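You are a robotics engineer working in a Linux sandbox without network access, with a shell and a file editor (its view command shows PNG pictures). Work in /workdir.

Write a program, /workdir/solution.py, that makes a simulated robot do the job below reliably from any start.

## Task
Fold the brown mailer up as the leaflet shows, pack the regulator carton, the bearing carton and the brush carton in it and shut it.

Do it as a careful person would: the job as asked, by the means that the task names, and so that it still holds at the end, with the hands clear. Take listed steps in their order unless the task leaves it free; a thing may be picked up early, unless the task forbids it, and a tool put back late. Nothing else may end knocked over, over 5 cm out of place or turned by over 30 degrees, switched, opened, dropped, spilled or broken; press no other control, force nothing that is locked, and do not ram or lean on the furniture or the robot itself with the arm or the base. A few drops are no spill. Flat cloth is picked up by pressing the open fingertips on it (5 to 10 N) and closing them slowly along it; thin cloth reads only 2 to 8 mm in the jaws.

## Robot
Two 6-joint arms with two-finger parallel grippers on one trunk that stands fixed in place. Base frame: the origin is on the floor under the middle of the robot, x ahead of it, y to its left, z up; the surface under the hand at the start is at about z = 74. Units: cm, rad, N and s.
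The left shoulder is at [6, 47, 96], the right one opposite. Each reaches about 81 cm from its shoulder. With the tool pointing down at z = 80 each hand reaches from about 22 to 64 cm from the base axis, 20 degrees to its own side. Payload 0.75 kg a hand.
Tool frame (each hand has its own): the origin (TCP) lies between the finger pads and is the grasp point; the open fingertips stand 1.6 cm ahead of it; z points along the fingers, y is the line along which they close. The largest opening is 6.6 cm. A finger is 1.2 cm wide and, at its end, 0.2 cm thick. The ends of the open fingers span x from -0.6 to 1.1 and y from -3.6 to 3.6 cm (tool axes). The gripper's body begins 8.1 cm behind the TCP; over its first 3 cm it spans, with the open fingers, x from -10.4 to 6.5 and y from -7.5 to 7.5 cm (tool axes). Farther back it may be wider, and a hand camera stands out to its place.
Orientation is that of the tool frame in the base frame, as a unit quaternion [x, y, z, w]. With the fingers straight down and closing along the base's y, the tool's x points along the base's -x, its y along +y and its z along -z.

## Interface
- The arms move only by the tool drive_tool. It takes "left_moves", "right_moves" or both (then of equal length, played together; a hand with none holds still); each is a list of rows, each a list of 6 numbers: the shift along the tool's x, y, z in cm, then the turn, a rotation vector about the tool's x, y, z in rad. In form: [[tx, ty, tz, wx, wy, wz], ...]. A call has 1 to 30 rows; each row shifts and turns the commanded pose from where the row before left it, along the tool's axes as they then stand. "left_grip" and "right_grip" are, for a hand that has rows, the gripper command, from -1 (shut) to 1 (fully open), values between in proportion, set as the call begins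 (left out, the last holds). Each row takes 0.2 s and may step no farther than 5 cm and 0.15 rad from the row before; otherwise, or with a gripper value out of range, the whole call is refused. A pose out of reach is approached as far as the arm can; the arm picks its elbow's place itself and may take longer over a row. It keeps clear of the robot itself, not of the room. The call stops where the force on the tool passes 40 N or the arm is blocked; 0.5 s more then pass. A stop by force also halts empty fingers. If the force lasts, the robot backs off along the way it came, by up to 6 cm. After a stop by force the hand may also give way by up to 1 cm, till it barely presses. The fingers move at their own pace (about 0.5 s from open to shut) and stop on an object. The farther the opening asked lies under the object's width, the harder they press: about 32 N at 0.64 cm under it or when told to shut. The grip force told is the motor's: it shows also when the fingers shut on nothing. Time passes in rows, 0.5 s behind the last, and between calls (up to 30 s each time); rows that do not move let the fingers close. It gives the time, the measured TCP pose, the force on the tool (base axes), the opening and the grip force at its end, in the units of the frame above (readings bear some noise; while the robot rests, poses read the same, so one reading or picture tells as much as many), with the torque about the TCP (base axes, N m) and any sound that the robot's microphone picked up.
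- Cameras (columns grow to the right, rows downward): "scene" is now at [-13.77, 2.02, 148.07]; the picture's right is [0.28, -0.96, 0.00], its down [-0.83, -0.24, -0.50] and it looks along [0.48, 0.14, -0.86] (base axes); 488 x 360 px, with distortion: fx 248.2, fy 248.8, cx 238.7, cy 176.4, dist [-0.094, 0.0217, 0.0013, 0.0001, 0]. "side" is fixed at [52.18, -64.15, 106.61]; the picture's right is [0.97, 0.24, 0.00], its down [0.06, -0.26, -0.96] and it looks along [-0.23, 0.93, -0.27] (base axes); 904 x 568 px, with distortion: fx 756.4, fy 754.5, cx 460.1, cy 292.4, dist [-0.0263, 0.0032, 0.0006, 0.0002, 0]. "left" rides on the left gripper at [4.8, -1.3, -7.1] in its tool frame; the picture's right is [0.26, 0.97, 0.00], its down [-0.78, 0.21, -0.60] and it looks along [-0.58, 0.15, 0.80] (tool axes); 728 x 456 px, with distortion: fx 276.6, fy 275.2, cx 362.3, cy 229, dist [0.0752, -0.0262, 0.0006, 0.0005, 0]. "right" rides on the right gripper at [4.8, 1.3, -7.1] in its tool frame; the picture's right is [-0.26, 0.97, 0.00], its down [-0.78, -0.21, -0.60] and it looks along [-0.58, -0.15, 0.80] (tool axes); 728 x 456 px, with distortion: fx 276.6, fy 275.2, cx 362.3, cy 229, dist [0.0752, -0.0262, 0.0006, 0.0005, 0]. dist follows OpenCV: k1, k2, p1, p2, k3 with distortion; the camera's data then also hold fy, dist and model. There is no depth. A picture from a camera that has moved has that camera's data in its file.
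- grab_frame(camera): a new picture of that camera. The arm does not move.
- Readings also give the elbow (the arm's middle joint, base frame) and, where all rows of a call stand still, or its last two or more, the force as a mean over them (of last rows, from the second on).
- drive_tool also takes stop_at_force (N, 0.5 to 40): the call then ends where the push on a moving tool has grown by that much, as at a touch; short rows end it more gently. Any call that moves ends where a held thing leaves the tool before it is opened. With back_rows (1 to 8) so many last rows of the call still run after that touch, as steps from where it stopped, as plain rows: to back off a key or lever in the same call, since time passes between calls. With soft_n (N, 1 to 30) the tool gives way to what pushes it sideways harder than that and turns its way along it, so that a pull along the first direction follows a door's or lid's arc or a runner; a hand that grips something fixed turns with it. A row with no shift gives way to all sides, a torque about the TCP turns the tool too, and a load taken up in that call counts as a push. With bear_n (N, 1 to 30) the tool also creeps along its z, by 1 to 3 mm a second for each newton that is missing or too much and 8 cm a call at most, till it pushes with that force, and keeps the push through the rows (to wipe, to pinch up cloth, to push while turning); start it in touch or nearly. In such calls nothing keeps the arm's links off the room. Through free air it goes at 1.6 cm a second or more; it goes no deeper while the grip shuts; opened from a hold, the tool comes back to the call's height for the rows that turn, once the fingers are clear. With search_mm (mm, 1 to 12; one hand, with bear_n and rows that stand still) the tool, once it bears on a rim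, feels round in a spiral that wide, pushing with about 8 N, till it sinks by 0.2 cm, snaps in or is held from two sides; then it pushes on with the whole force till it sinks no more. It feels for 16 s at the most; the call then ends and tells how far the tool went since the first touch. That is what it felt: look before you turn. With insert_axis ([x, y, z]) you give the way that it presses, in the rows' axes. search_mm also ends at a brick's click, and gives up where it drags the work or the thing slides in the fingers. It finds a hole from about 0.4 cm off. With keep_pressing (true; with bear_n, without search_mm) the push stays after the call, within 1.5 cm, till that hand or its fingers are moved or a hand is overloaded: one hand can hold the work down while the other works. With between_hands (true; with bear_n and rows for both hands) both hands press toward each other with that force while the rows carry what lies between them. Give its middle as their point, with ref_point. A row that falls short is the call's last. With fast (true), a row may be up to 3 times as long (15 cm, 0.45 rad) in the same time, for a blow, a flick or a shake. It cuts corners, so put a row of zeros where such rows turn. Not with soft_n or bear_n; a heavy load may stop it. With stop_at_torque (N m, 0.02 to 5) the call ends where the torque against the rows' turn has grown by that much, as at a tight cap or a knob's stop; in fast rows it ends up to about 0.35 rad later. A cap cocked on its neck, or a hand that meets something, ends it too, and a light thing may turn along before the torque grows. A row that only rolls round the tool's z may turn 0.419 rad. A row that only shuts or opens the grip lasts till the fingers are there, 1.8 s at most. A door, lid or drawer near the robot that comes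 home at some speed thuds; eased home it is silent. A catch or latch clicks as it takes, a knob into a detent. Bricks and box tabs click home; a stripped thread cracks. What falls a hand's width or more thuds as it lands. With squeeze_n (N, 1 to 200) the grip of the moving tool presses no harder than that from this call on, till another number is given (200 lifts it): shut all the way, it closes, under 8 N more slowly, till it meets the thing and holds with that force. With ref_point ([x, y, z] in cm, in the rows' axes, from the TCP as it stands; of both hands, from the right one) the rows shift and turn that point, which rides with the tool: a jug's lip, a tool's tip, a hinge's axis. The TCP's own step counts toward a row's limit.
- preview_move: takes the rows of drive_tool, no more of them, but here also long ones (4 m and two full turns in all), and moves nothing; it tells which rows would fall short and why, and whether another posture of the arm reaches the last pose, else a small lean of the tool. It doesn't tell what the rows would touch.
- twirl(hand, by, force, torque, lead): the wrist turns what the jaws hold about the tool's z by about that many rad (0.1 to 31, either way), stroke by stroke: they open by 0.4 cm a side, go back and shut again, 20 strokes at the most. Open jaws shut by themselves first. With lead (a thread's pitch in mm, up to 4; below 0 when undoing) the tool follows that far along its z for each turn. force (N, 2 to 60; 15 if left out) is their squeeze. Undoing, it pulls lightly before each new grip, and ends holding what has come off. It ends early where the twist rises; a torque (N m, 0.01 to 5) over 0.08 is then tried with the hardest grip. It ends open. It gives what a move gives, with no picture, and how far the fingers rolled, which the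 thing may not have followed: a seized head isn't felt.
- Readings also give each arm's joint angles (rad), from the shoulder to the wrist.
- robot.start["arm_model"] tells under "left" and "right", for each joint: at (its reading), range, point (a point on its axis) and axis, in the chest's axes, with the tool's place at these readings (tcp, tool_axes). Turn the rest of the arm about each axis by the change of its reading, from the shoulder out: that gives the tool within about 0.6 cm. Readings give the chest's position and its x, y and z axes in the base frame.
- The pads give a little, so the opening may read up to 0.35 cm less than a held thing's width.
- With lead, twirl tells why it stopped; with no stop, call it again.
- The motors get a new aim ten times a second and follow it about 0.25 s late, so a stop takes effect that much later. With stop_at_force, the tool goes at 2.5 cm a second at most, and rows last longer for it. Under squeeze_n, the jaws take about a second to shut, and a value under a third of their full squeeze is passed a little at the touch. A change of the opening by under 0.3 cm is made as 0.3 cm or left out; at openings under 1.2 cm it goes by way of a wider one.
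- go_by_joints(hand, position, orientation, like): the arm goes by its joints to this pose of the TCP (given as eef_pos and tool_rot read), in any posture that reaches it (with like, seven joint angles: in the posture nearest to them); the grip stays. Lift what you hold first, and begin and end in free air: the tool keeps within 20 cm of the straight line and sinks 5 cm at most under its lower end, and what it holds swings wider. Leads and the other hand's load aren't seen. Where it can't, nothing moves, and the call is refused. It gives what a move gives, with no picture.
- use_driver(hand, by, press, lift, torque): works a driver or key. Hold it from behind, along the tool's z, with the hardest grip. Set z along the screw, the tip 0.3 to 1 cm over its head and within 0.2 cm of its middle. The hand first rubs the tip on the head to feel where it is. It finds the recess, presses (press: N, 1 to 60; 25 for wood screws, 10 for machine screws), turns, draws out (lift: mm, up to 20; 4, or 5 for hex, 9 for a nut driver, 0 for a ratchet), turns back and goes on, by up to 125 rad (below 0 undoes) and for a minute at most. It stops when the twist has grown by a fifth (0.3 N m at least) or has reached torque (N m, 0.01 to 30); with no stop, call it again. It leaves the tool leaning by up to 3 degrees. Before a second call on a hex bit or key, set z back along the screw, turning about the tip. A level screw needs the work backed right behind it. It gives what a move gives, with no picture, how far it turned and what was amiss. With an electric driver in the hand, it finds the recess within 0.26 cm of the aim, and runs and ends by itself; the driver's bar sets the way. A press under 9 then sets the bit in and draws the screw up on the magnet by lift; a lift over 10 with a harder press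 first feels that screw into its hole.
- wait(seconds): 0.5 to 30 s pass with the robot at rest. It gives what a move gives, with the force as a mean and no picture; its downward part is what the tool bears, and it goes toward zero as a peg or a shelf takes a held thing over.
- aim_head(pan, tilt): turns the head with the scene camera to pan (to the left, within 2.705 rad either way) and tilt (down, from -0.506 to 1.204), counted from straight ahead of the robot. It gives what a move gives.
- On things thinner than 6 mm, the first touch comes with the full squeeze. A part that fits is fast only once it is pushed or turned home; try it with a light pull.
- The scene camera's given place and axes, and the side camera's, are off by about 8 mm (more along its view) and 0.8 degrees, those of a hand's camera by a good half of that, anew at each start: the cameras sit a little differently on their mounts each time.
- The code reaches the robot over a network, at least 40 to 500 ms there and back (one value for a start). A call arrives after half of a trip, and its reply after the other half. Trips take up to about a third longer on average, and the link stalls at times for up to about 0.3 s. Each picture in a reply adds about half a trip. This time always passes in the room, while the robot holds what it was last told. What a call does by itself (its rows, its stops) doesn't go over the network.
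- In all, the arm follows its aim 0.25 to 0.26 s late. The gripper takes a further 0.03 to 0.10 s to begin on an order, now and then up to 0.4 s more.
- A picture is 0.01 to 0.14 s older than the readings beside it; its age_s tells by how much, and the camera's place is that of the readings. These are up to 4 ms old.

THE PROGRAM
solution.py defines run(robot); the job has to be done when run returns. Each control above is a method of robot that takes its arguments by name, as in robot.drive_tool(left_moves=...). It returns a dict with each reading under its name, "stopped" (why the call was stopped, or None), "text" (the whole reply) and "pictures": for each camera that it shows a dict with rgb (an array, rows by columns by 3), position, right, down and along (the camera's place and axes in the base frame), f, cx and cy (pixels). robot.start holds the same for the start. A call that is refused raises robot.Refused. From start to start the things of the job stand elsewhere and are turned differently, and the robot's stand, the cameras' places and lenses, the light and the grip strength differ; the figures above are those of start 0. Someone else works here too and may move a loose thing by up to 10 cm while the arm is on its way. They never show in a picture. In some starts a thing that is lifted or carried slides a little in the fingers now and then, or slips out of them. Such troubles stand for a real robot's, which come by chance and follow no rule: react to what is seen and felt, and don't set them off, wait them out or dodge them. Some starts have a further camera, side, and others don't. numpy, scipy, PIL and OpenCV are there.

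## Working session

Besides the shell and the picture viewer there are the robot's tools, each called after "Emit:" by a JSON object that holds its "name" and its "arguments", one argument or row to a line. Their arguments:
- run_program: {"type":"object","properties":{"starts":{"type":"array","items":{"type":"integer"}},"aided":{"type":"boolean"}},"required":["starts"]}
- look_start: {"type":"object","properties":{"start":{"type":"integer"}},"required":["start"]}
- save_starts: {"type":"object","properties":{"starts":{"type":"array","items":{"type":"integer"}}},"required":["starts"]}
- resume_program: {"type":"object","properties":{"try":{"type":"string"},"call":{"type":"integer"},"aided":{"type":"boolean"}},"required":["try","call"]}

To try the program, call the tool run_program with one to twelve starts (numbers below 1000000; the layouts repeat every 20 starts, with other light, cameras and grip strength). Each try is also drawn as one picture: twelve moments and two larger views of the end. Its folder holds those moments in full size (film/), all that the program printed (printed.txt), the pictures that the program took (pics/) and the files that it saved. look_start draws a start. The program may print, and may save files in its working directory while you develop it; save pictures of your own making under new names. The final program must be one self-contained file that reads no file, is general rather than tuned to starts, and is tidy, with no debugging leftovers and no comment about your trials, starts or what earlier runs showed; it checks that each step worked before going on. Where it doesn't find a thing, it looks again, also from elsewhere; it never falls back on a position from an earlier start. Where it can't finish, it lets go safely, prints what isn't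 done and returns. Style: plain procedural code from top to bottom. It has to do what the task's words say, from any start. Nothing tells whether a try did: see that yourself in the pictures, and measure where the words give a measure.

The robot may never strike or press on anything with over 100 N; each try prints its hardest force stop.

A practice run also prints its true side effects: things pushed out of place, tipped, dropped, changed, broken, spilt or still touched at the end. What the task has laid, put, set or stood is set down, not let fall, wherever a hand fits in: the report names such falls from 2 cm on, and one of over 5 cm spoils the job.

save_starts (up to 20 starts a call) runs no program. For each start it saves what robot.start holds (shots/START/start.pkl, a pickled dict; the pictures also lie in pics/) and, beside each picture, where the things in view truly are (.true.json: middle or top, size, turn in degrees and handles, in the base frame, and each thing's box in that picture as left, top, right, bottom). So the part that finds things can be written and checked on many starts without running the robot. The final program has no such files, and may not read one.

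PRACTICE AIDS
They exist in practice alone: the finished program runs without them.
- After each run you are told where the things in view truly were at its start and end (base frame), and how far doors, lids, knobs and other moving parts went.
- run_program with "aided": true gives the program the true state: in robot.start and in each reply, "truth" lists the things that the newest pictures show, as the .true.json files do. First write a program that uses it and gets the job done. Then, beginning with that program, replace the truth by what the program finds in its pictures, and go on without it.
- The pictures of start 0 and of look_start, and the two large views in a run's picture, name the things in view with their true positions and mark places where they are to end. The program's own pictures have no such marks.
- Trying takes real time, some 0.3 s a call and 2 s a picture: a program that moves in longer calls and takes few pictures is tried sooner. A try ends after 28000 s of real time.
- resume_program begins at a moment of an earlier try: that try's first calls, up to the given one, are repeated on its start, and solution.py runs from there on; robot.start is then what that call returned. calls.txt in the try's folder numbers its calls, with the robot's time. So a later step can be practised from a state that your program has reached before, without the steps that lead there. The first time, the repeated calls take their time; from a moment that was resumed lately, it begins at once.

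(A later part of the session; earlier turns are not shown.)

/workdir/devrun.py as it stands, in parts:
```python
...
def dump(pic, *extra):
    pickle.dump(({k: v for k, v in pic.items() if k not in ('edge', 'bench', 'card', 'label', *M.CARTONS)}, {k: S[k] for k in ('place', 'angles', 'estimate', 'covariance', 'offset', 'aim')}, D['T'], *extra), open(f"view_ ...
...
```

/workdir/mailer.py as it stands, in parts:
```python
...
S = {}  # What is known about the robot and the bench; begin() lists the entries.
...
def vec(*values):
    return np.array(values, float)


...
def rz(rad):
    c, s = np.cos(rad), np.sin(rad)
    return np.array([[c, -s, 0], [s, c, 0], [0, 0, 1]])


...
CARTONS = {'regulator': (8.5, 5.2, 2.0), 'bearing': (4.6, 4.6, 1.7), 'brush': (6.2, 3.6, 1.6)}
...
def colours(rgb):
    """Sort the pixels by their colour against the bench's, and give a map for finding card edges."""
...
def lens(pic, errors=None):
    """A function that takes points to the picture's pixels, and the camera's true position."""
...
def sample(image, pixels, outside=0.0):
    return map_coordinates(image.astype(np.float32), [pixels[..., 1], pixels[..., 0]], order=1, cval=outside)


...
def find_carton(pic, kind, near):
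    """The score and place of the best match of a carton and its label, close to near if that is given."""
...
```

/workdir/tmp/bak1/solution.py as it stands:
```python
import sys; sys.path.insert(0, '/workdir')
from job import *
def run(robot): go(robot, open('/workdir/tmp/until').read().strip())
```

View /workdir/tmp/a.png

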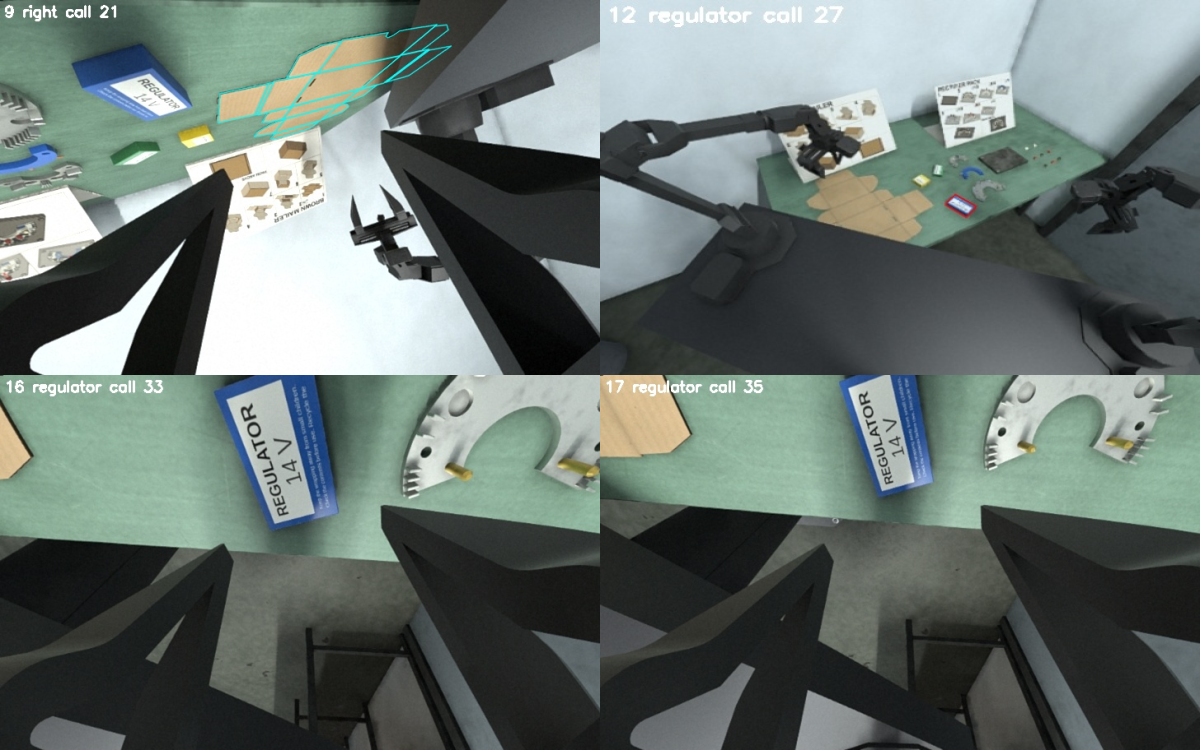

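```bash
cd /workdir && cat > tmp/lab.py <<'EOF'
import sys, glob, pickle, cv2, numpy as np
sys.path.insert(0, '/workdir')
import mailer as M
from mailer import S, vec, rz, product
def raw(rgb):
    f = cv2.GaussianBlur(rgb.astype(np.float32), (0, 0), 0.7) + 4
    red, yellow, light = np.log(f[..., 0] / f[..., 1]), np.log(f[..., 1] / f[..., 2]), f[..., 1]
    green = (abs(red - yellow + 0.38) < 0.11) & (abs(red + yellow + 0.08) < 0.3) & (light > 70)
    r0, y0, l0 = [np.median(c[green]) if green.sum() > 300 else usual for c, usual in ((red, -0.23), (yellow, 0.15), (light, 130))]
    return red - r0, yellow - y0, light / l0, (r0, y0, l0)
rows = []
for fn in sorted(glob.glob('runs/07[013]*/view_*.pkl') + glob.glob('runs/069*/view_*.pkl')):
    d = pickle.load(open(fn, 'rb'))
    if len(d) != 5 or not isinstance(d[3], str): continue
    pic, st, T, kind, near = d; S.update(st); t = T.get(kind + ' carton')
    if t is None: continue
    spot = vec(*t['centre'][:2], np.radians(t['yaw'])); L, B, H = M.CARTONS[kind]; pr = M.lens(pic)[0]
    red, yel, lig, base = raw(pic['rgb'])
    def vals(us, vs):
        P = vec(*product(us, vs, (H,))) @ rz(spot[2]).T + vec(*spot[:2], 74); px = pr(P)
        ok = (px[:, 0] > 0) & (px[:, 1] > 0) & (px[:, 0] < red.shape[1] - 1) & (px[:, 1] < red.shape[0] - 1)
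        return [M.sample(c, px[ok]) for c in (red, yel, lig)] if ok.sum() > 10 else None
    a = vals(np.linspace(-.38, .38, 15) * L, np.linspace(-.1, .35, 9) * B)
    if a is None: continue
    k = a[2] > np.median(a[2])
    rows.append((fn[5:-4].replace('/view_', ':'), pic['camera'], kind, *[float(np.median(c[k])) for c in a], *map(float, base)))
pickle.dump(rows, open('tmp/lab.pkl', 'wb'))
for cam in ('scene', 'hand'):
    for kind in M.CARTONS:
        R = [r for r in rows if r[2] == kind and (r[1] == 'scene') == (cam == 'scene')]; A = np.array([r[3:] for r in R])
        print(cam, kind, len(R), *[f'{n} ' + str(np.percentile(A[:, i], (0, 5, 50, 95, 100)).round(2)) for i, n in enumerate(('red', 'yel', 'light'))])
for r in sorted(rows, key=lambda r: r[5])[:40]:
    if 'start25' not in r[0] or r[0].endswith(('16', '17')): print(r[:3], np.round(r[3:], 2))
EOF
timeout 550 python tmp/lab.py
```

```text
scene regulator 31 red [0.17 0.18 0.21 0.23 0.24] yel [-0.2  -0.2  -0.16 -0.12 -0.11] light [1.54 1.6  1.68 1.88 1.89]
scene bearing 24 red [0.21 0.21 0.24 0.26 0.26] yel [-0.08 -0.07 -0.05  0.    0.01] light [1.63 1.71 1.82 1.92 1.92]
scene brush 26 red [-0.2   0.15  0.18  0.22  0.39] yel [-0.13 -0.12 -0.09  0.09  0.19] light [0.88 1.17 1.74 1.85 1.87]
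hand regulator 97 red [0.17 0.17 0.21 0.28 0.3 ] yel [-0.18 -0.16 -0.11 -0.09 -0.07] light [0.45 1.1  1.77 2.28 2.53]
hand bearing 69 red [0.14 0.19 0.22 0.23 0.24] yel [-0.21 -0.15 -0.11 -0.1  -0.08] light [1.27 1.34 1.85 2.07 2.28]
hand brush 75 red [-0.36  0.15  0.21  0.23  0.3 ] yel [-0.2  -0.15 -0.11 -0.06  0.28] light [0.96 1.18 1.85 2.05 2.14]
('070_start21:020', 'left', 'regulator') [ 1.8000e-01 -1.1000e-01  4.5000e-01 -2.1000e-01  1.5000e-01  1.2787e+02]
('069_start8:056', 'scene', 'brush') [ -0.2    0.19   0.88  -0.26   0.16 128.47]
('073_start31:055', 'left', 'brush') [ 2.0000e-02 -1.0000e-02  9.6000e-01 -2.5000e-01  1.1000e-01  1.3235e+02]
('069_start8:053', 'left', 'brush') [ 1.6000e-01 -6.0000e-02  9.8000e-01 -2.4000e-01  1.6000e-01  1.3322e+02]
('073_start20:063', 'scene', 'brush') [  0.39   0.14   1.02  -0.17   0.25 131.77]
('069_start8:055', 'left', 'brush') [ -0.35   0.28   1.04  -0.23   0.15 127.7 ]
('069_start8:054', 'left', 'brush') [ -0.36   0.28   1.06  -0.23   0.15 125.56]
('073_start25:017', 'right', 'regulator') [ 1.7000e-01 -1.0000e-01  1.1000e+00 -2.1000e-01  1.3000e-01  1.7858e+02]
('073_start25:016', 'right', 'regulator') [ 1.7000e-01 -1.0000e-01  1.1000e+00 -2.2000e-01  1.3000e-01  1.7622e+02]
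('071_start7:047', 'right', 'regulator') [ 2.0000e-01 -9.0000e-02  1.1500e+00 -1.8000e-01  1.2000e-01  1.0112e+02]
('070_start5:016', 'right', 'regulator') [ 1.7000e-01 -1.1000e-01  1.1800e+00 -1.8000e-01  1.8000e-01  2.1799e+02]
('071_start10:048', 'right', 'regulator') [ 1.9000e-01 -1.1000e-01  1.1900e+00 -2.1000e-01  1.9000e-01  1.4446e+02]
('070_start5:017', 'right', 'regulator') [ 1.7000e-01 -1.1000e-01  1.1900e+00 -1.8000e-01  1.9000e-01  1.9446e+02]
('073_start22:058', 'right', 'brush') [ 2.1000e-01 -9.0000e-02  1.2300e+00 -2.5000e-01  1.3000e-01  1.0084e+02]
('073_start31:054', 'left', 'brush') [ 1.8000e-01 -9.0000e-02  1.2300e+00 -2.6000e-01  1.1000e-01  1.3823e+02]
('071_start7:017', 'right', 'regulator') [ 2.1000e-01 -1.1000e-01  1.2500e+00 -1.9000e-01  1.2000e-01  1.2154e+02]
('071_start7:019', 'right', 'bearing') [ 2.1000e-01 -1.0000e-01  1.2700e+00 -1.9000e-01  1.2000e-01  1.0961e+02]
('073_start22:057', 'right', 'brush') [ 2.1000e-01 -1.0000e-01  1.2700e+00 -2.5000e-01  1.3000e-01  1.0213e+02]
('073_start22:053', 'left', 'bearing') [  0.21  -0.11   1.3   -0.27   0.11 101.33]
('070_start3:017', 'right', 'regulator') [ 2.2000e-01 -9.0000e-02  1.3200e+00 -2.7000e-01  9.0000e-02  1.4675e+02]
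('070_start5:023', 'right', 'regulator') [ 1.9000e-01 -1.1000e-01  1.3300e+00 -1.9000e-01  1.8000e-01  1.8672e+02]
('070_start6:019', 'right', 'bearing') [ 2.2000e-01 -1.1000e-01  1.3300e+00 -2.6000e-01  1.3000e-01  1.2471e+02]
('070_start8:050', 'left', 'bearing') [ 2.1000e-01 -1.0000e-01  1.3400e+00 -2.4000e-01  1.6000e-01  1.1933e+02]
('070_start21:017', 'right', 'bearing') [  0.22  -0.12   1.34  -0.25   0.17 113.74]
('071_start7:016', 'right', 'regulator') [ 2.1000e-01 -1.1000e-01  1.3600e+00 -1.9000e-01  1.2000e-01  1.1925e+02]
('073_start20:064', 'right', 'brush') [ 2.1000e-01 -8.0000e-02  1.3600e+00 -1.7000e-01  2.4000e-01  1.3774e+02]
('070_start6:052', 'right', 'bearing') [ 2.1000e-01 -1.1000e-01  1.3700e+00 -2.5000e-01  1.3000e-01  1.1023e+02]
('071_start7:055', 'left', 'brush') [ 2.1000e-01 -1.0000e-01  1.3700e+00 -1.9000e-01  1.9000e-01  1.1588e+02]
('070_start8:056', 'left', 'brush') [ 2.0000e-01 -9.0000e-02  1.3900e+00 -2.4000e-01  1.6000e-01  1.3474e+02]
('073_start36:052', 'left', 'bearing') [ 2.1000e-01 -1.0000e-01  1.3900e+00 -2.8000e-01  1.4000e-01  1.1225e+02]
```

```bash
cd /workdir && cat > tmp/reg_carton.py <<'EOF'
import sys, glob, pickle, cv2, numpy as np, importlib
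sys.path.insert(0, '/workdir'); sys.path.insert(0, '/workdir/old')
from multiprocessing import Pool
M = importlib.import_module(sys.argv[1]); S, vec = M.S, M.vec
def one(fn):
    d = pickle.load(open(fn, 'rb'))
    if len(d) != 5 or not isinstance(d[3], str): return []
    pic, st, T, kind, near = d; S.update(st); pic = {**pic, **M.colours(pic['rgb'])}; out = []
    for k in [kind] + ([c for c in M.CARTONS if c != kind] if near is not None and len(sys.argv) > 2 else []):
        t = T.get(k + ' carton'); score, spot = M.find_carton(pic, k, near); err = yaw = np.nan
        if t and spot is not None:
            err = np.linalg.norm(spot[:2] - t['centre'][:2]); per = 90 if k == 'bearing' else 180; yaw = abs((np.degrees(spot[2]) - t['yaw'] + per / 2) % per - per / 2)
        out.append((fn[5:-4].replace('/view_', ':'), pic['camera'], k, k == kind, round(float(score), 2), round(float(err), 1), round(float(yaw))if yaw == yaw else -1))
    return out
if __name__ == '__main__':
    cv2.setNumThreads(1)
    with Pool(2) as p: rows = sum(p.map(one, sorted(glob.glob('runs/07*/view_*.pkl') + glob.glob('runs/069*/view_*.pkl')), 8), [])
    pickle.dump(rows, open(f'tmp/reg_{sys.argv[1]}.pkl', 'wb'))
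    for scene in (True, False):
        for kind in M.CARTONS:
            A = np.array([r[4:] for r in rows if r[2] == kind and r[3] and (r[1] == 'scene') == scene]); G = A[A[:, 1] < 1.5]
            print('scene' if scene else 'hand', kind, len(A), len(G), 'score', np.percentile(G[:, 0], (0, 5, 25, 50, 100)).round(2), 'err', np.percentile(G[:, 1], (50, 95, 100)).round(1), 'yaw', np.percentile(G[:, 2], (50, 95, 100)).round(1))
    print('doubtful:', [r for r in rows if r[3] and (not r[5] < 1.5 or r[6] > 8 or r[4] < (0.03 if r[1] == 'scene' else 0.33)) and not ('073_start25' in r[0] and r[0][-3:] > '017')])
    print('false:', sorted([r for r in rows if not r[3] and r[5] > 2 and r[4] > 0.12], key=lambda r: -r[4])[:12])
EOF
export OMP_NUM_THREADS=1 OPENBLAS_NUM_THREADS=1; time timeout 570 python tmp/reg_carton.py mailer_071
```

```text
scene regulator 31 31 score [0.74 0.74 0.76 0.78 0.82] err [0.2 0.8 0.9] yaw [1. 2. 3.]
scene bearing 24 23 score [0.13 0.21 0.29 0.41 0.58] err [0.4 0.9 1.1] yaw [ 2.  11.7 14. ]
scene brush 26 23 score [0.05 0.11 0.22 0.34 0.5 ] err [0.5 0.9 1.4] yaw [1.  2.9 3. ]
hand regulator 100 84 score [0.17 0.43 0.61 0.7  0.87] err [0.4 0.9 1. ] yaw [0. 1. 2.]
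hand bearing 69 69 score [0.47 0.62 0.72 0.76 0.84] err [0.3 0.9 1. ] yaw [0. 1. 3.]
hand brush 75 72 score [0.27 0.42 0.62 0.68 0.78] err [0.3 1.  1.3] yaw [0. 1. 1.]
doubtful: [('069_start8:053', 'left', 'brush', True, 0.27, 1.0, 0), ('069_start8:054', 'left', 'brush', True, -0.0, 12.5, 1), ('069_start8:055', 'left', 'brush', True, -0.0, 10.9, 67), ('069_start8:056', 'scene', 'brush', True, 0.03, 6.0, 78), ('070_start21:013', 'scene', 'bearing', True, 0.44, 0.8, 9), ('070_start21:020', 'left', 'regulator', True, 0.17, 0.4, 0), ('070_start5:016', 'right', 'regulator', True, -1.0, nan, -1), ('070_start5:018', 'right', 'regulator', True, -1.0, nan, -1), ('070_start5:019', 'right', 'regulator', True, 0.05, 2.4, 90), ('070_start5:020', 'right', 'regulator', True, -1.0, nan, -1), ('070_start6:013', 'scene', 'bearing', True, 0.23, 0.8, 9), ('071_start10:013', 'scene', 'bearing', True, 0.2, 1.9, 8), ('071_start10:014', 'scene', 'brush', True, 0.14, 1.6, 1), ('071_start10:048', 'right', 'regulator', True, 0.22, 0.9, 1), ('071_start17:013', 'scene', 'bearing', True, 0.42, 0.3, 12), ('073_start20:013', 'scene', 'bearing', True, 0.29, 1.1, 9), ('073_start20:063', 'scene', 'brush', True, -1.0, nan, -1), ('073_start20:064', 'right', 'brush', True, -0.28, 2.5, 31), ('073_start22:013', 'scene', 'bearing', True, 0.25, 0.1, 14), ('073_start25:016', 'right', 'regulator', True, -1.0, nan, -1), ('073_start25:017', 'right', 'regulator', True, -1.0, nan, -1)]
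false: []
real	1m22.629s
user	2m41.450s
sys	0m0.780s
```

```bash
cd /workdir && python - <<'EOF'
import cv2, numpy as np
fs = ['070_start5:016','070_start5:019','070_start21:020','071_start10:048','073_start20:063','073_start20:064','073_start20:065','069_start8:053','073_start31:055']
ims = [cv2.resize(cv2.imread('runs/' + f.replace(':', '/view_') + '.jpg'), (500, 313), interpolation=cv2.INTER_AREA) for f in fs]
cv2.imwrite('tmp/a.png', np.vstack([np.hstack(ims[i:i+3]) for i in (0, 3, 6)]))
EOF
sed -n '468,530p' runs/073_start20/log.txt | cut -c1-190
```

```text
MARK 14 pack the bearing carton | call 455 t 941.9 @33.8,1.5,74.1 -90/0 tf=10 rfe=90 riw=99 rwt=80 row=90 bw=89 fw=90 lbe=90 low=90 lwt=80 liw=100 lfe=90 rbe=90 
456 travel:816 l [-4.5 23. 9.] e [-0.3 0.1 -0.3] F [1 1 2] w 6.58 
 view 56 approach:1060 left brush 0.74 [57.58 4.91 216.07] true ([57.7, 5.0, 74.8], -144.0)
458 lower_onto:1083 l [-2.8 24.9 5.4] e [-0.2 -0. -0.] F [-6 -7 1] w 0.0 
459 lower_onto:1083 l [-2.7 25.1 3.9] e [-0. 0.2 0.] F [0 1 1] w 0.0 
 view 57 lower_onto:1084 left brush 0.7 [57.57 4.9 216.38] true ([57.7, 5.0, 74.8], -144.0)
461 lower_onto:1088 l [-2.8 24.9 2.5] e [-0.1 -0.1 -0.3] F [0 -1 1] w 0.0 
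462 lower_onto:1088 l [-2.7 25. 2.1] e [-0. 0. 0.2] F [-7 -7 5] w 0.0 
463 rake:1136 l [-2.5 25.2 2.1] e [0.1 0.3 0.5] F [-6 -7 14] w 0.0 
464 rake:1137 l [-2.5 25.2 2.1] e [0. 0. 0.] F [-5 -5 12] w 0.0 
465 rake:1140 l [-7.3 18.8 2.] e [0.4 0.1 -0.1] F [5 6 5] w 0.0 bru[51.6, 9.6, 74.8]-144/0 
466 rake:1142 l [-7.1 18.6 4.3] e [0.2 -0.1 -0.7] F [0 0 -2] w 0.0 
467 rake:1143 l [-8.1 17.2 10.4] e [0.3 -0.2 -0.3] F [3 5 -2] w 6.6 
 view 58 rake:1144 left brush 0.76 [51.43 9.49 216.44] true ([51.6, 9.6, 74.8], -144.0)
469 travel:816 l [-7.8 18.1 9.4] e [-0.1 0.2 0.8] F [-6 -7 0] w 6.6 
 view 59 approach:1060 left brush 0.69 [51.48 9.53 216.11] true ([51.6, 9.6, 74.8], -144.0)
 pick brush hand=left lean=12 mount=-1 tilt=0 None
471 lower_onto:1083 l [-8.3 18.8 4.4] e [0. -0.1 0.2] F [1 0 1] w 5.8 
472 lower_onto:1083 l [-8.5 18.8 2.6] e [-0.2 -0.1 -0.1] F [-3 -3 2] w 5.8 
 view 60 lower_onto:1084 left brush 0.62 [51.5 9.51 216.24] true ([51.6, 9.6, 74.8], -144.0)
474 lower_onto:1088 l [-8.4 18.8 1.4] e [-0.1 -0.1 -0.3] F [-5 -5 2] w 5.8 
475 lower_onto:1088 l [-8.3 19. 0.7] e [0. 0.1 -0.1] F [2 1 1] w 5.8 
476 pick:1096 l [-8. 19.2 1.1] e [0.2 0.2 0.4] F [-4 -4 1] w 3.5 bru[51.9, 9.2, 74.8]-145/0 
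477 pick:1098 l [-8.1 18.7 4.9] e [0.2 -0.1 -0.4] F [0 0 -4] w 3.5 bru[51.4, 9.4, 78.6]-145/1 
480 travel:816 l [-19.1 -3. 5.7] e [-0.1 0. 0.] F [1 0 3] w 0.0 bru[51.0, 9.9, 74.8]-150/0 
480 travel:816 l [-19.1 -3. 5.7] e [-0.1 0. 0.] F [1 0 3] w 0.0 
481 put:1110 l [3.7 -1.4 9.2] e [-0.1 0.1 -0.1] F [-4 -4 1] w 0.0 
482 put:1125 l [3.9 -1.3 9.2] e [0.1 0.2 -0.1] F [-1 0 0] w 4.16 
CARTON LOST
 view 61 in tray brush 0.0 
484 pack:1239 l [-18.8 -3.2 5.7] e [0.2 -0.2 0.] F [1 1 0] w 4.16 
485 glance:863 l [-20.9 -2.7 14.8] e [0.1 -0.2 -0.2] F [2 3 -2] w 6.58 
 view 62 glance:865 left wrong=0.1 [33.33 2.01 -90.76] lid=2.6 err [-0.47 0.51 -0.76] 
487 travel:816 l [-31. -3.8 22.1] e [-0. -0.1 0.1] F [0 0 -2] w 6.58 
 view 63 seek:925 scene brush -1.0 False true ([51.0, 9.9, 74.8], -150.0)
489 seek:928 r [27. 3.1 22.1] e [0.1 0.1 0.1] F [-2 3 0] w 6.55 
 view 64 seek:929 right brush -0.28 [53.52 10.24 61.46] true ([51.0, 9.9, 74.8], -150.0)
491 seek:930 r [35. -3. 21.8] e [-0.1 -0.1 -0.2] F [1 -3 -2] w 6.55 
492 seek:928 l [-23. 2.4 22.] e [0. 0. 0.] F [2 4 0] w 6.58 
 view 65 seek:929 left brush 0.66 [50.69 9.81 209.69] true ([51.0, 9.9, 74.8], -150.0)
494 seek:930 l [-31.1 -3.7 21.8] e [-0.1 0. -0.2] F [-1 -3 -1] w 6.58 
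495 travel:816 l [-8.4 18.1 8.5] e [0. 0.1 -0.1] F [-6 -8 0] w 6.58 
 view 66 approach:1060 left brush 0.69 [50.83 9.82 209.76] true ([51.0, 9.9, 74.8], -150.0)
 pick brush hand=left lean=0 mount=-1 tilt=0 None
497 lower_onto:1083 l [-8.4 18.1 4.1] e [0. 0. -0.] F [0 0 2] w 5.77 
498 lower_onto:1083 l [-8.5 18.2 2.7] e [-0.1 0.1 0.] F [2 1 2] w 5.77 
 view 67 lower_onto:1084 left brush 0.67 [50.88 9.81 209.53] true ([51.0, 9.9, 74.8], -150.0)
500 lower_onto:1088 l [-8.5 18.1 1.5] e [-0.1 0. -0.] F [1 1 2] w 5.77 
501 lower_onto:1088 l [-8.4 18.1 0.7] e [0.1 -0. 0.1] F [1 2 2] w 5.77 
502 pick:1096 l [-8.3 17.8 0.3] e [0.1 -0.3 -0.4] F [0 -1 0] w 3.5 
503 pick:1098 l [-8.5 17.9 4.4] e [-0. -0.2 -0.9] F [0 0 -4] w 3.5 bru[51.0, 10.1, 78.9]-151/1 
505 travel:816 l [-18.9 -2.9 4.9] e [0.1 0.1 0.4] F [2 3 -1] w 3.5 bru[31.5, 21.2, 79.4]-1/8 
506 put:1110 l [3.5 -1.4 7.8] e [-0.3 0.1 -0.3] F [-6 -4 0] w 3.5 bru[32.6, -1.3, 82.3]-1/7 
507 put:1115 l [3.7 -1.5 6.8] e [-0.1 -0. -0.1] F [-1 0 2] w 3.5 bru[32.5, -1.5, 81.2]-1/7 
508 put:1115 l [4.1 -1.6 4.4] e [0.3 -0.1 0.2] F [0 0 2] w 3.5 bru[32.4, -1.8, 78.9]-1/8 
509 put:1115 l [3.9 -1.6 2.3] e [0.1 -0.1 0.1] F [1 1 2] w 3.5 bru[32.4, -1.7, 76.8]-1/8 
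510 put:1115 l [3.8 -1.6 1.4] e [0. -0.1 0.] F [1 0 0] w 3.5 bru[32.4, -1.6, 75.9]-1/8 
511 put:1115 l [3.9 -1.6 0.9] e [0.1 -0.1 0.3] F [-2 -1 7] w 3.5 bru[32.5, -1.7, 75.4]-1/8 
512 put:1123 l [3.5 -1.6 1.9] e [-0.3 -0.1 -0.8] F [2 1 -2] w 4.21 reg[33.7, 4.5, 75.3]0/0 bea[33.1, 6.0, 77.1]-2/0 
513 put:1125 l [3.7 -1.5 7.2] e [-0.1 0. -0.8] F [1 0 -3] w 4.21 
 view 68 in tray brush 4.55 
515 pack:1239 l [-18.7 -3.2 4.7] e [0.3 -0.2 0.2] F [0 0 2] w 4.21 
516 glance:863 l [-21.1 -2.6 14.9] e [-0.1 -0.1 -0.1] F [2 4 -1] w 6.6 
```

View /workdir/tmp/a.png

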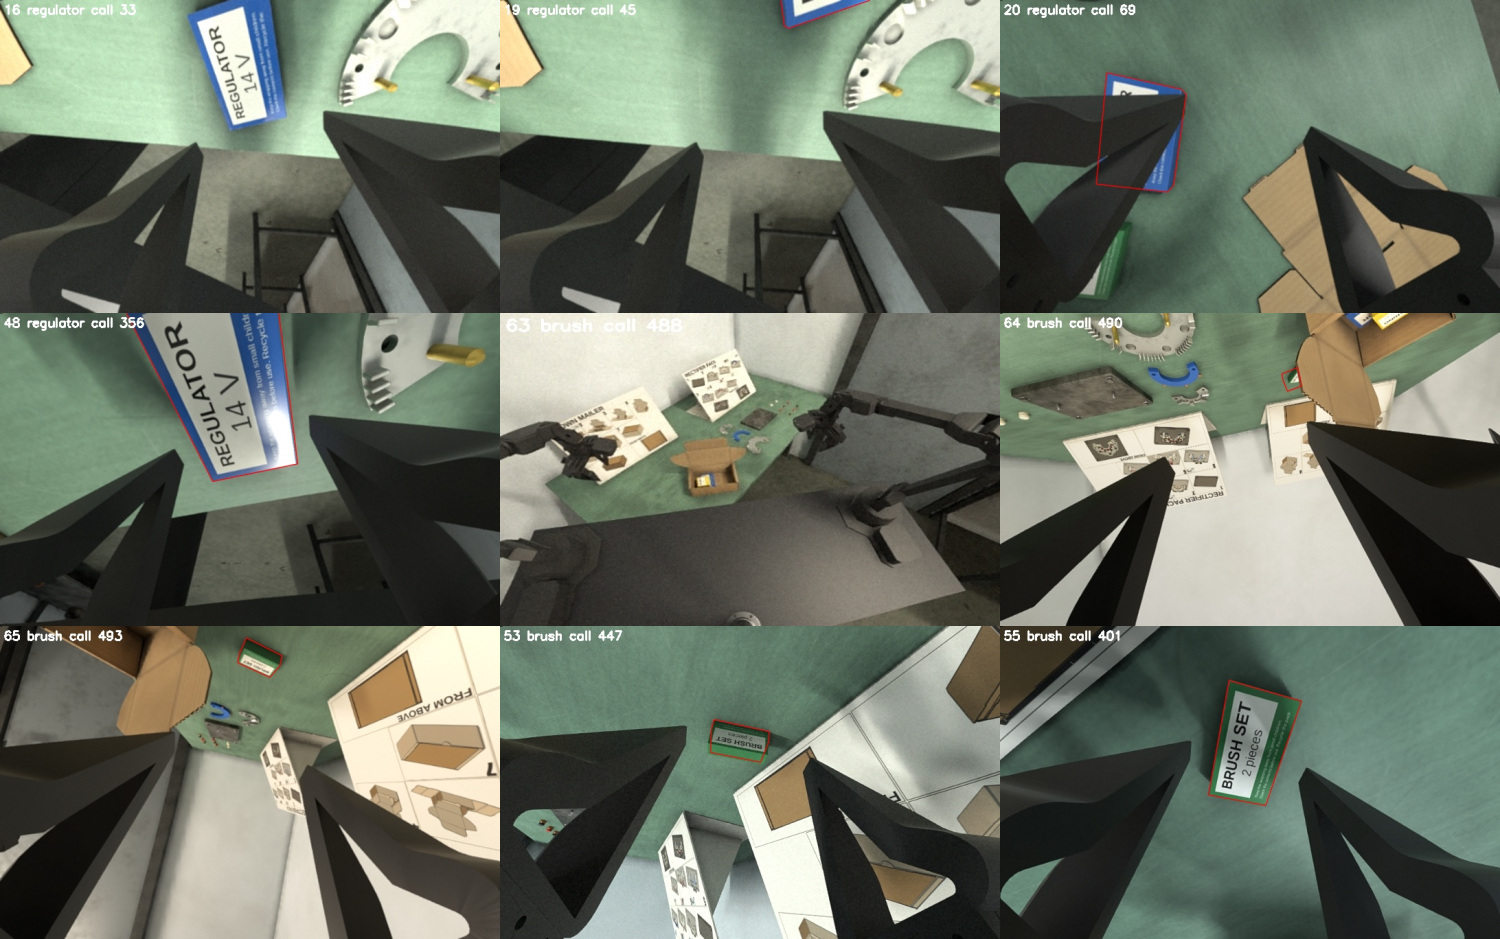

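```bash
cd /workdir && ls && cat solution.py && wc -l mailer.py && sed -n 1,420p mailer.py
```

```text
__pycache__
dev.py
devrun.py
dry.py
dry2.py
first.py
geo.py
job.py
kin.py
lg.py
mailer.py
matplotlib_free.py
mot.py
mot0.py
old
pack.py
pics
plan.py
redry.py
runs
shots
show.py
sm.sh
solution.py
start0
steps.py
tmp
tools_mont.py
trial.py
views.py
vis.py
vis0.py
import sys
sys.path.insert(0, '/workdir')
import devrun
def run(robot):
    devrun.run(robot)
2086 mailer.py
"""Fold a mailer up from its flat blank, pack three cartons in it and shut it.

Units are cm, N and degrees; joint angles and yaws are in rad.
A pose is (fingertip, rotation) or (fingertip, rotation, force that the hand is to exert).
A place on the bench is (x, y, yaw). The mailer's own frame has its origin on the bench under the
middle of the base, with u to the right, v toward the lid and z up.
"""
import re
from itertools import product

import cv2
import numpy as np
from scipy.ndimage import map_coordinates
from scipy.optimize import least_squares, minimize
from scipy.spatial import cKDTree
from scipy.spatial.transform import Rotation

S = {}  # What is known about the robot and the bench; begin() lists the entries.


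class Stuck(Exception):
    """A step cannot be done."""


# ---------------------------------------------------------------- vectors

U, V, UP = np.eye(3)


def vec(*values):
    return np.array(values, float)


def unit(v):
    return v / np.linalg.norm(v)


def cos(a):
    return np.cos(np.radians(a))


def sin(a):
    return np.sin(np.radians(a))


def turn(axis, a):
    return Rotation.from_rotvec(np.radians(a) * unit(axis)).as_matrix()


def ry(rad):
    c, s = np.cos(rad), np.sin(rad)
    return np.array([[c, 0, s], [0, 1, 0], [-s, 0, c]])


def rz(rad):
    c, s = np.cos(rad), np.sin(rad)
    return np.array([[c, -s, 0], [s, c, 0], [0, 0, 1]])


def rotation_between(a, b):
    return Rotation.from_matrix(a.T @ b).as_rotvec()


# ---------------------------------------------------------------- the arms' kinematics

SIDE = {'left': -1.0, 'right': 1.0}
OTHER = {'left': 'right', 'right': 'left'}
UPPER_ARM, ELBOW_BEND, FOREARM, HAND, FINGERTIP = 30.594, 0.1974, 30.0, 19.97, 1.6
Q_LOW = vec(-3.05, -1.81, 0.035, -3.05, -1.83, -3.05)
Q_HIGH = vec(3.05, 1.221, 3.10, 3.05, 2.19, 3.05)
STIFFNESS = vec(80, 280, 300, 40, 130, 20)  # N m per rad
SLACK = vec(0.002, 0.010, 0.009, 0.005, 0.006, 0.004)  # how far friction holds each joint back
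OPEN, SHUT = 6.6, 0.0
TABLE = 74.0


def shoulder(h):
    return vec(6, -47 * SIDE[h], 96)


def links(h, q):
    """The elbow, the wrist, and the axes of the shoulder, the forearm and the tool."""
    base = rz(SIDE[h] * q[0])
    elbow = shoulder(h) + base @ ry(q[1] + ELBOW_BEND)[:, 2] * UPPER_ARM
    fore = base @ ry(q[1] + q[2]) @ rz(SIDE[h] * q[3])
    return elbow, elbow + fore[:, 2] * FOREARM, base, fore, fore @ ry(q[4]) @ rz(SIDE[h] * q[5])


def tcp_at(h, q):
    _, wrist, _, _, R = links(h, q)
    return wrist + R[:, 2] * HAND, R


def tip_at(h, q):
    p, R = tcp_at(h, q)
    return p + FINGERTIP * R[:, 2], R


def jacobian(h, q, p):
    elbow, wrist, base, fore, R = links(h, q)
    axes = vec(SIDE[h] * UP, base[:, 1], base[:, 1], SIDE[h] * fore[:, 2], fore[:, 1], SIDE[h] * R[:, 2])
    return np.cross(axes, p - vec(shoulder(h), shoulder(h), elbow, wrist, wrist, wrist)).T


def joints_for(h, pose, near=None):
    """Elbow-up joint angles for a pose, whatever the joints' limits; None if it is too far."""
    p, R = pose[:2]
    d = p - R[:, 2] * (HAND + FINGERTIP) - shoulder(h)
    bearing, out, far = np.arctan2(d[1], d[0]), np.hypot(d[0], d[1]), np.linalg.norm(d)
    if far > UPPER_ARM + FOREARM - 0.02:
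        return None
    upper = np.arctan2(out, d[2]) - np.arccos((UPPER_ARM ** 2 + far ** 2 - FOREARM ** 2) / (2 * UPPER_ARM * far))
    fore = np.arctan2(out - UPPER_ARM * np.sin(upper), d[2] - UPPER_ARM * np.cos(upper))
    M = (rz(bearing) @ ry(fore)).T @ R
    postures = [vec(SIDE[h] * bearing, upper - ELBOW_BEND, fore - upper + ELBOW_BEND,
                    SIDE[h] * np.arctan2(k * M[1, 2], k * M[0, 2]), k * np.arccos(np.clip(M[2, 2], -1, 1)),
                    SIDE[h] * np.arctan2(k * M[2, 1], -k * M[2, 0])) for k in (1, -1)]
    return postures[0] if near is None else min(postures, key=lambda q: abs(q - near).sum())


def solve(h, pose, near=None):
    """Joint angles within the limits for a pose; the tool may lean a little to get there."""
    low, high = Q_LOW + S['offset'][h] + 0.02, Q_HIGH + S['offset'][h] - 0.02
    q = joints_for(h, pose, near)
    if q is not None and (q > low).all() and (q < high).all() and (near is None or abs(q - near).max() < 1):
        return q

    def miss(q):
        p, R = tip_at(h, q)
        return np.r_[p - pose[0], 2 * rotation_between(R, pose[1])]

    closer = joints_for(h, (pose[0] + 4 * unit(shoulder(h) - pose[0]), pose[1]))
    for guess in [g for g in (near, q, closer) if g is not None][:1]:
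        fit = least_squares(miss, np.clip(guess, low, high), bounds=(low, high))
        if np.linalg.norm(fit.fun) < 0.36:
            return fit.x
    raise Stuck(f'the {h} hand cannot reach {pose[0].round(1)}')


def reaches(h, pose, spare=1.5):
    """Whether a pose lies well within the arm's reach, with the wrist bent."""
    q = joints_for(h, pose)
    return (q is not None and (q > Q_LOW + 0.1).all() and (q < Q_HIGH - 0.08).all() and q[4] > 0.28
            and np.linalg.norm(links(h, q)[1] - shoulder(h)) < UPPER_ARM + FOREARM - spare)


# ---------------------------------------------------------------- moving the arms

def read_pose(h):
    return vec(*S['reading'][h + '_eef_pos']), Rotation.from_quat(S['reading'][h + '_tool_rot']).as_matrix()


def width(h):
    return S['reading'][h + '_grip_width']


def pinches_card(h):
    return 0.05 < width(h) < 0.6


def joints(h):
    """The true joint angles: the readings and the offsets that the cameras have shown."""
    q = vec(*S['reading'][h + '_joint angles'])[[0, 1, 3, 4, 5, 6]]
    p = tcp_at(h, q)[0]
    return q + np.linalg.pinv(jacobian(h, q, p), 0.05) @ (read_pose(h)[0] - p) + S['offset'][h]


def tip(h):
    return tip_at(h, joints(h))


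def aim(h):
    return (*tip_at(h, S['aim'][h]), S['push'][h])


def force_of(pose):
    return pose[2] if len(pose) > 2 else np.zeros(3)


def between(a, b, share):
    R = a[1] @ Rotation.from_rotvec(rotation_between(a[1], b[1]) * share).as_matrix()
    return a[0] + (b[0] - a[0]) * share, R, force_of(a) + (force_of(b) - force_of(a)) * share


def lifted(pose, up, back=0):
    return pose[0] + UP * up - pose[1][:, 2] * back, pose[1]


def take_stock(h):
    """Go on from where the hand is, as the robot does after a stop."""
    S['aim'][h], S['command'][h] = joints(h), read_pose(h)
    S['lead'][h], S['push'][h] = np.zeros(6), np.zeros(3)


def fill_in(h, path, step):
    """One pose for each row along a path."""
    poses = [aim(h)]
    for goal in path:
        start = poses[-1]
        shift = np.linalg.norm(goal[0] - start[0]) / step
        load = np.linalg.norm((force_of(goal) - force_of(start)) * (1, 1, 0.5)) / 7
        twist = np.linalg.norm(rotation_between(start[1], goal[1])) / 0.105
        count = int(np.ceil(max(1, shift + load, twist)))
        poses += [between(start, goal, (i + 1) / count) for i in range(count)]
    return poses[1:]


def plan_rows(h, poses):
    """(joints, lead, command, force) for now and for each row that leads through these poses.

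    The command runs ahead of the joints' friction and bends their springs by the force wanted.
    """
    plan = [(S['aim'][h], S['lead'][h], S['command'][h], S['push'][h])]
    for pose in poses:
        before, lead, last, _ = plan[-1]
        q = solve(h, pose, before)
        lead = np.clip(lead + 4 * (q - before), -SLACK, SLACK)
        flex = jacobian(h, q, pose[0]).T @ pose[2] / 100 / STIFFNESS
        command = tcp_at(h, q + lead + flex - S['offset'][h])
        count = 1 + int(max(np.linalg.norm(command[0] - last[0]) / 4.9,
                            np.linalg.norm(rotation_between(last[1], command[1])) / 0.147))
        plan += [(q, lead, between(last, command, (i + 1) / count)[:2], pose[2]) for i in range(count)]
    return plan


def drive(h, commands, options):
    """Send one call through these commanded poses, and tell why it ended early, if it did."""
    rows = [np.r_[a[1].T @ (b[0] - a[0]), rotation_between(a[1], b[1])].round(5).tolist()
            for a, b in zip(commands, commands[1:])]
    reply = S['robot'].drive_tool(**{h + '_moves': rows}, **options)
    S['reading'] = reply
    S['clicks'] += reply['text'].count('click')
    return reply['text'] if reply['stopped'] or 'short by' in reply['text'] else None


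def move(h, path, jaws=None, step=3.0, free=False, **options):
    """Move along a list of poses, by step cm a row, and tell whether the hand got through.

    jaws is the opening to take. A move that ends in free air also learns how far the arm sags.
    """
    plan = plan_rows(h, fill_in(h, path, step))
    if jaws is not None:
        options[h + '_grip'] = min(1.0, 2 * jaws / OPEN - 1)
    for first in range(0, len(plan) - 1, 30):
        part = plan[first:first + 31]
        try:
            stop = drive(h, [row[2] for row in part], options)
        except S['robot'].Refused:
            return False
        if stop:
            take_stock(h)
            row = re.search(r'in row (\d+).*held thing left', stop)
            if row:
                rest = [(*tip_at(h, q), force) for q, _, _, force in plan[first + int(row[1]):]]
                return move(h, rest, jaws, step, free, **options)
            if 'force on the tool' in stop and S['push'][OTHER[h]].any():
                hold = aim(OTHER[h])
                take_stock(OTHER[h])
                move(OTHER[h], [hold], step=0.5)
            return False
        S['aim'][h], S['lead'][h], S['command'][h], S['push'][h] = part[-1]
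    if free:
        S['command'][h] = between(S['command'][h], tcp_at(h, joints(h) - S['offset'][h] + S['lead'][h]), 0.7)[:2]
    return True


def swing(h, a, b, stride=0.11):
    """The poses on the straight way from one set of joint angles to another."""
    return [tip_at(h, q) for q in np.linspace(a, b, 2 + int(abs(b - a).max() / stride))[1:]]


def goto(h, pose, jaws=None):
    move(h, swing(h, S['aim'][h], solve(h, pose)) + [pose[:2]], jaws, step=4.0, free=True)


def descend(h, pose, heights, jaws=None):
    for height in heights:
        move(h, [lifted(pose, height)], jaws, step=1.0, free=True)


def track(h, path, step=0.8):
    """Follow a path pose by pose, and make up for how far the hand lags."""
    extra = np.zeros(3)
    for p, R, _ in path:
        move(h, [(p + extra, R)], step=step)
        extra = extra + 0.8 * (p - tip(h)[0])
        extra *= 2 / max(2, np.linalg.norm(extra))


def press(h, force):
    """Press with a force from where the fingers are."""
    S['aim'][h], S['lead'][h] = joints(h), np.zeros(6)
    move(h, [(*tip(h), force)])


def lift_off(h, height):
    move(h, [tip(h), lifted(tip(h), height)], free=True)


def pinch(h, pose, rows=5):
    move(h, [pose] * rows, SHUT)
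    return pinches_card(h)


# ---------------------------------------------------------------- the tool's attitudes

def tool(h, yaw, tilt, roll=0):
    """Fingers tilted from the vertical so that they point in from the hand's own side of the mailer."""
    s = SIDE[h]
    z = -vec(s * cos(yaw) * sin(tilt), sin(yaw) * sin(tilt), cos(tilt))
    x = vec(s * sin(yaw), -cos(yaw), 0)
    return np.column_stack([x, np.cross(z, x), z]) @ rz(np.radians(-s * roll))


def leaning(out, tilt, mount, aside=0):
    """Fingers that close along out and lean toward it, the gripper's bulky side toward mount."""
    z = -(out * sin(tilt) + UP * cos(tilt))
    x = np.cross(UP, out)
    x = -x * np.sign(x @ mount)
    return turn(np.cross(UP, -x), aside) @ np.column_stack([x, np.cross(z, x), z])


def pointing(back, mount):
    """Fingers that point away from back, the gripper's bulky side toward mount."""
    z = -unit(back)
    x = -unit(mount - z * (mount @ z))
    return np.column_stack([x, np.cross(z, x), z])


def across(R, out):
    """The direction from the finger that lies toward out to the other one."""
    return -R[:, 1] * np.sign(R[:, 1] @ out)


def swung(pose, hinge, axis, a):
    M = turn(axis, a)
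    return hinge + M @ (pose[0] - hinge), M @ pose[1]


# ---------------------------------------------------------------- the mailer and the cartons

CARTONS = {'regulator': (8.5, 5.2, 2.0), 'bearing': (4.6, 4.6, 1.7), 'brush': (6.2, 3.6, 1.6)}
MID_CARD = 0.15
WALL_V, TUCK_V = 5.65, 23.51  # the hinges of the front and back walls, and of the tuck flap


def draw_blank():
    """Each panel's parent, a point of its hinge, the way from there into it, and its outline."""
    def whole(half):
        return half + [(-u, v) for u, v in half[::-1]]

    panels = {
        'base': (None, (0, 0), (0, 1), whole([(8.82, -5.65), (8.82, 5.65)])),
        'front': ('base', (0, -5.65), (0, -1),
                  whole([(8.5, -5.65), (8.5, -12.55), (1.05, -12.55), (0.7, -11.8), (0.1, -11.5)])),
        'back': ('base', (0, 5.65), (0, 1), whole([(8.5, 5.65), (8.5, 12.55)])),
        'lid': ('back', (0, 12.55), (0, 1), whole([(7.7, 12.55), (7.7, 23.51)])),
        'tuck': ('lid', (0, 23.51), (0, 1),
                 whole([(7.26, 23.51), (7.26, 27.4), (7.08, 28.3), (6.6, 29.05), (5.9, 29.55), (5.0, 29.72)]))}
    ear = [(8.5, 5.83), (13.8, 5.83), (13.8, 10.73), (11.35, 12.13), (8.5, 12.3)]
    wing = [(7.7, 12.7), (9.62, 13.23), (11.24, 14.37), (12.63, 15.88), (13.72, 17.49), (13.71, 20.69), (7.7, 22.8)]
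    for h, s in SIDE.items():
        for name, parent, outline in (
                ('front_ear', 'front', [(u, -v) for u, v in ear]), ('back_ear', 'back', ear), ('wing', 'lid', wing),
                ('outer', 'base', [(8.82, -5.78), (15.72, -5.78), (15.72, 5.78), (8.82, 5.78)]),
                ('top', h + '_outer', [(15.72, -5.45), (16.4, -5.45), (16.4, 5.45), (15.72, 5.45)]),
                ('inner', h + '_top', [(16.4, -5.4), (23.18, -5.1), (23.18, 5.1), (16.4, 5.4)])):
            panels[f'{h}_{name}'] = parent, (s * outline[0][0], 0), (s, 0), [(s * u, v) for u, v in outline]
    return panels


def trace_rim(outline):
    """Points along an outline, the way that it runs there, and which of them are off the corners."""
    corner = vec(*outline)
    side = np.roll(corner, -1, 0) - corner
    sense = np.sign((corner[:, 0] * side[:, 1] - corner[:, 1] * side[:, 0]).sum())
    rows = vec(*[(*(p + d * t), MID_CARD, *(d / n * sense), 0, min(t, 1 - t) * n > 0.25)
                 for p, d, n in zip(corner, side, np.linalg.norm(side, axis=1))
                 for t in np.arange(0, 1, 1 / np.ceil(n / 0.5))])
    return rows[:, :3], rows[:, 3:6], rows[:, 6] > 0


PANELS = draw_blank()
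RIMS = {name: trace_rim(panel[3]) for name, panel in PANELS.items()}
LID_PANELS = ('back', 'lid', 'tuck', 'left_wing', 'right_wing', 'left_back_ear', 'right_back_ear')


def side_angles(h, outer, top, inner):
    return {h + '_outer': outer, h + '_top': top, h + '_inner': inner}


def locked_side(h):
    return {**side_angles(h, 90, 90, 90), h + '_front_ear': 90, h + '_back_ear': 90, 'front': 90}


TRAY = {**locked_side('left'), **locked_side('right'), 'back': 90}


def folded(name, angles):
    """The rotation and shift that take a panel from the flat blank to where these folds put it."""
    parent, hinge, out, _ = PANELS[name]
    if parent is None:
        return np.eye(3), np.zeros(3)
    R0, t0 = folded(parent, angles)
    hinge = vec(*hinge, MID_CARD)
    R = turn(vec(out[1], -out[0], 0), angles.get(name, 0))
    return R0 @ R, R0 @ (hinge - R @ hinge) + t0


def placed(name, place, angles):
    R, t = folded(name, angles)
    return rz(place[2]) @ R, rz(place[2]) @ t + vec(*place[:2], TABLE)


def rim_points(name, place, angles):
    R, t = placed(name, place, angles)
    return RIMS[name][0] @ R.T + t


def at(p, R, force=(0, 0, 0)):
```

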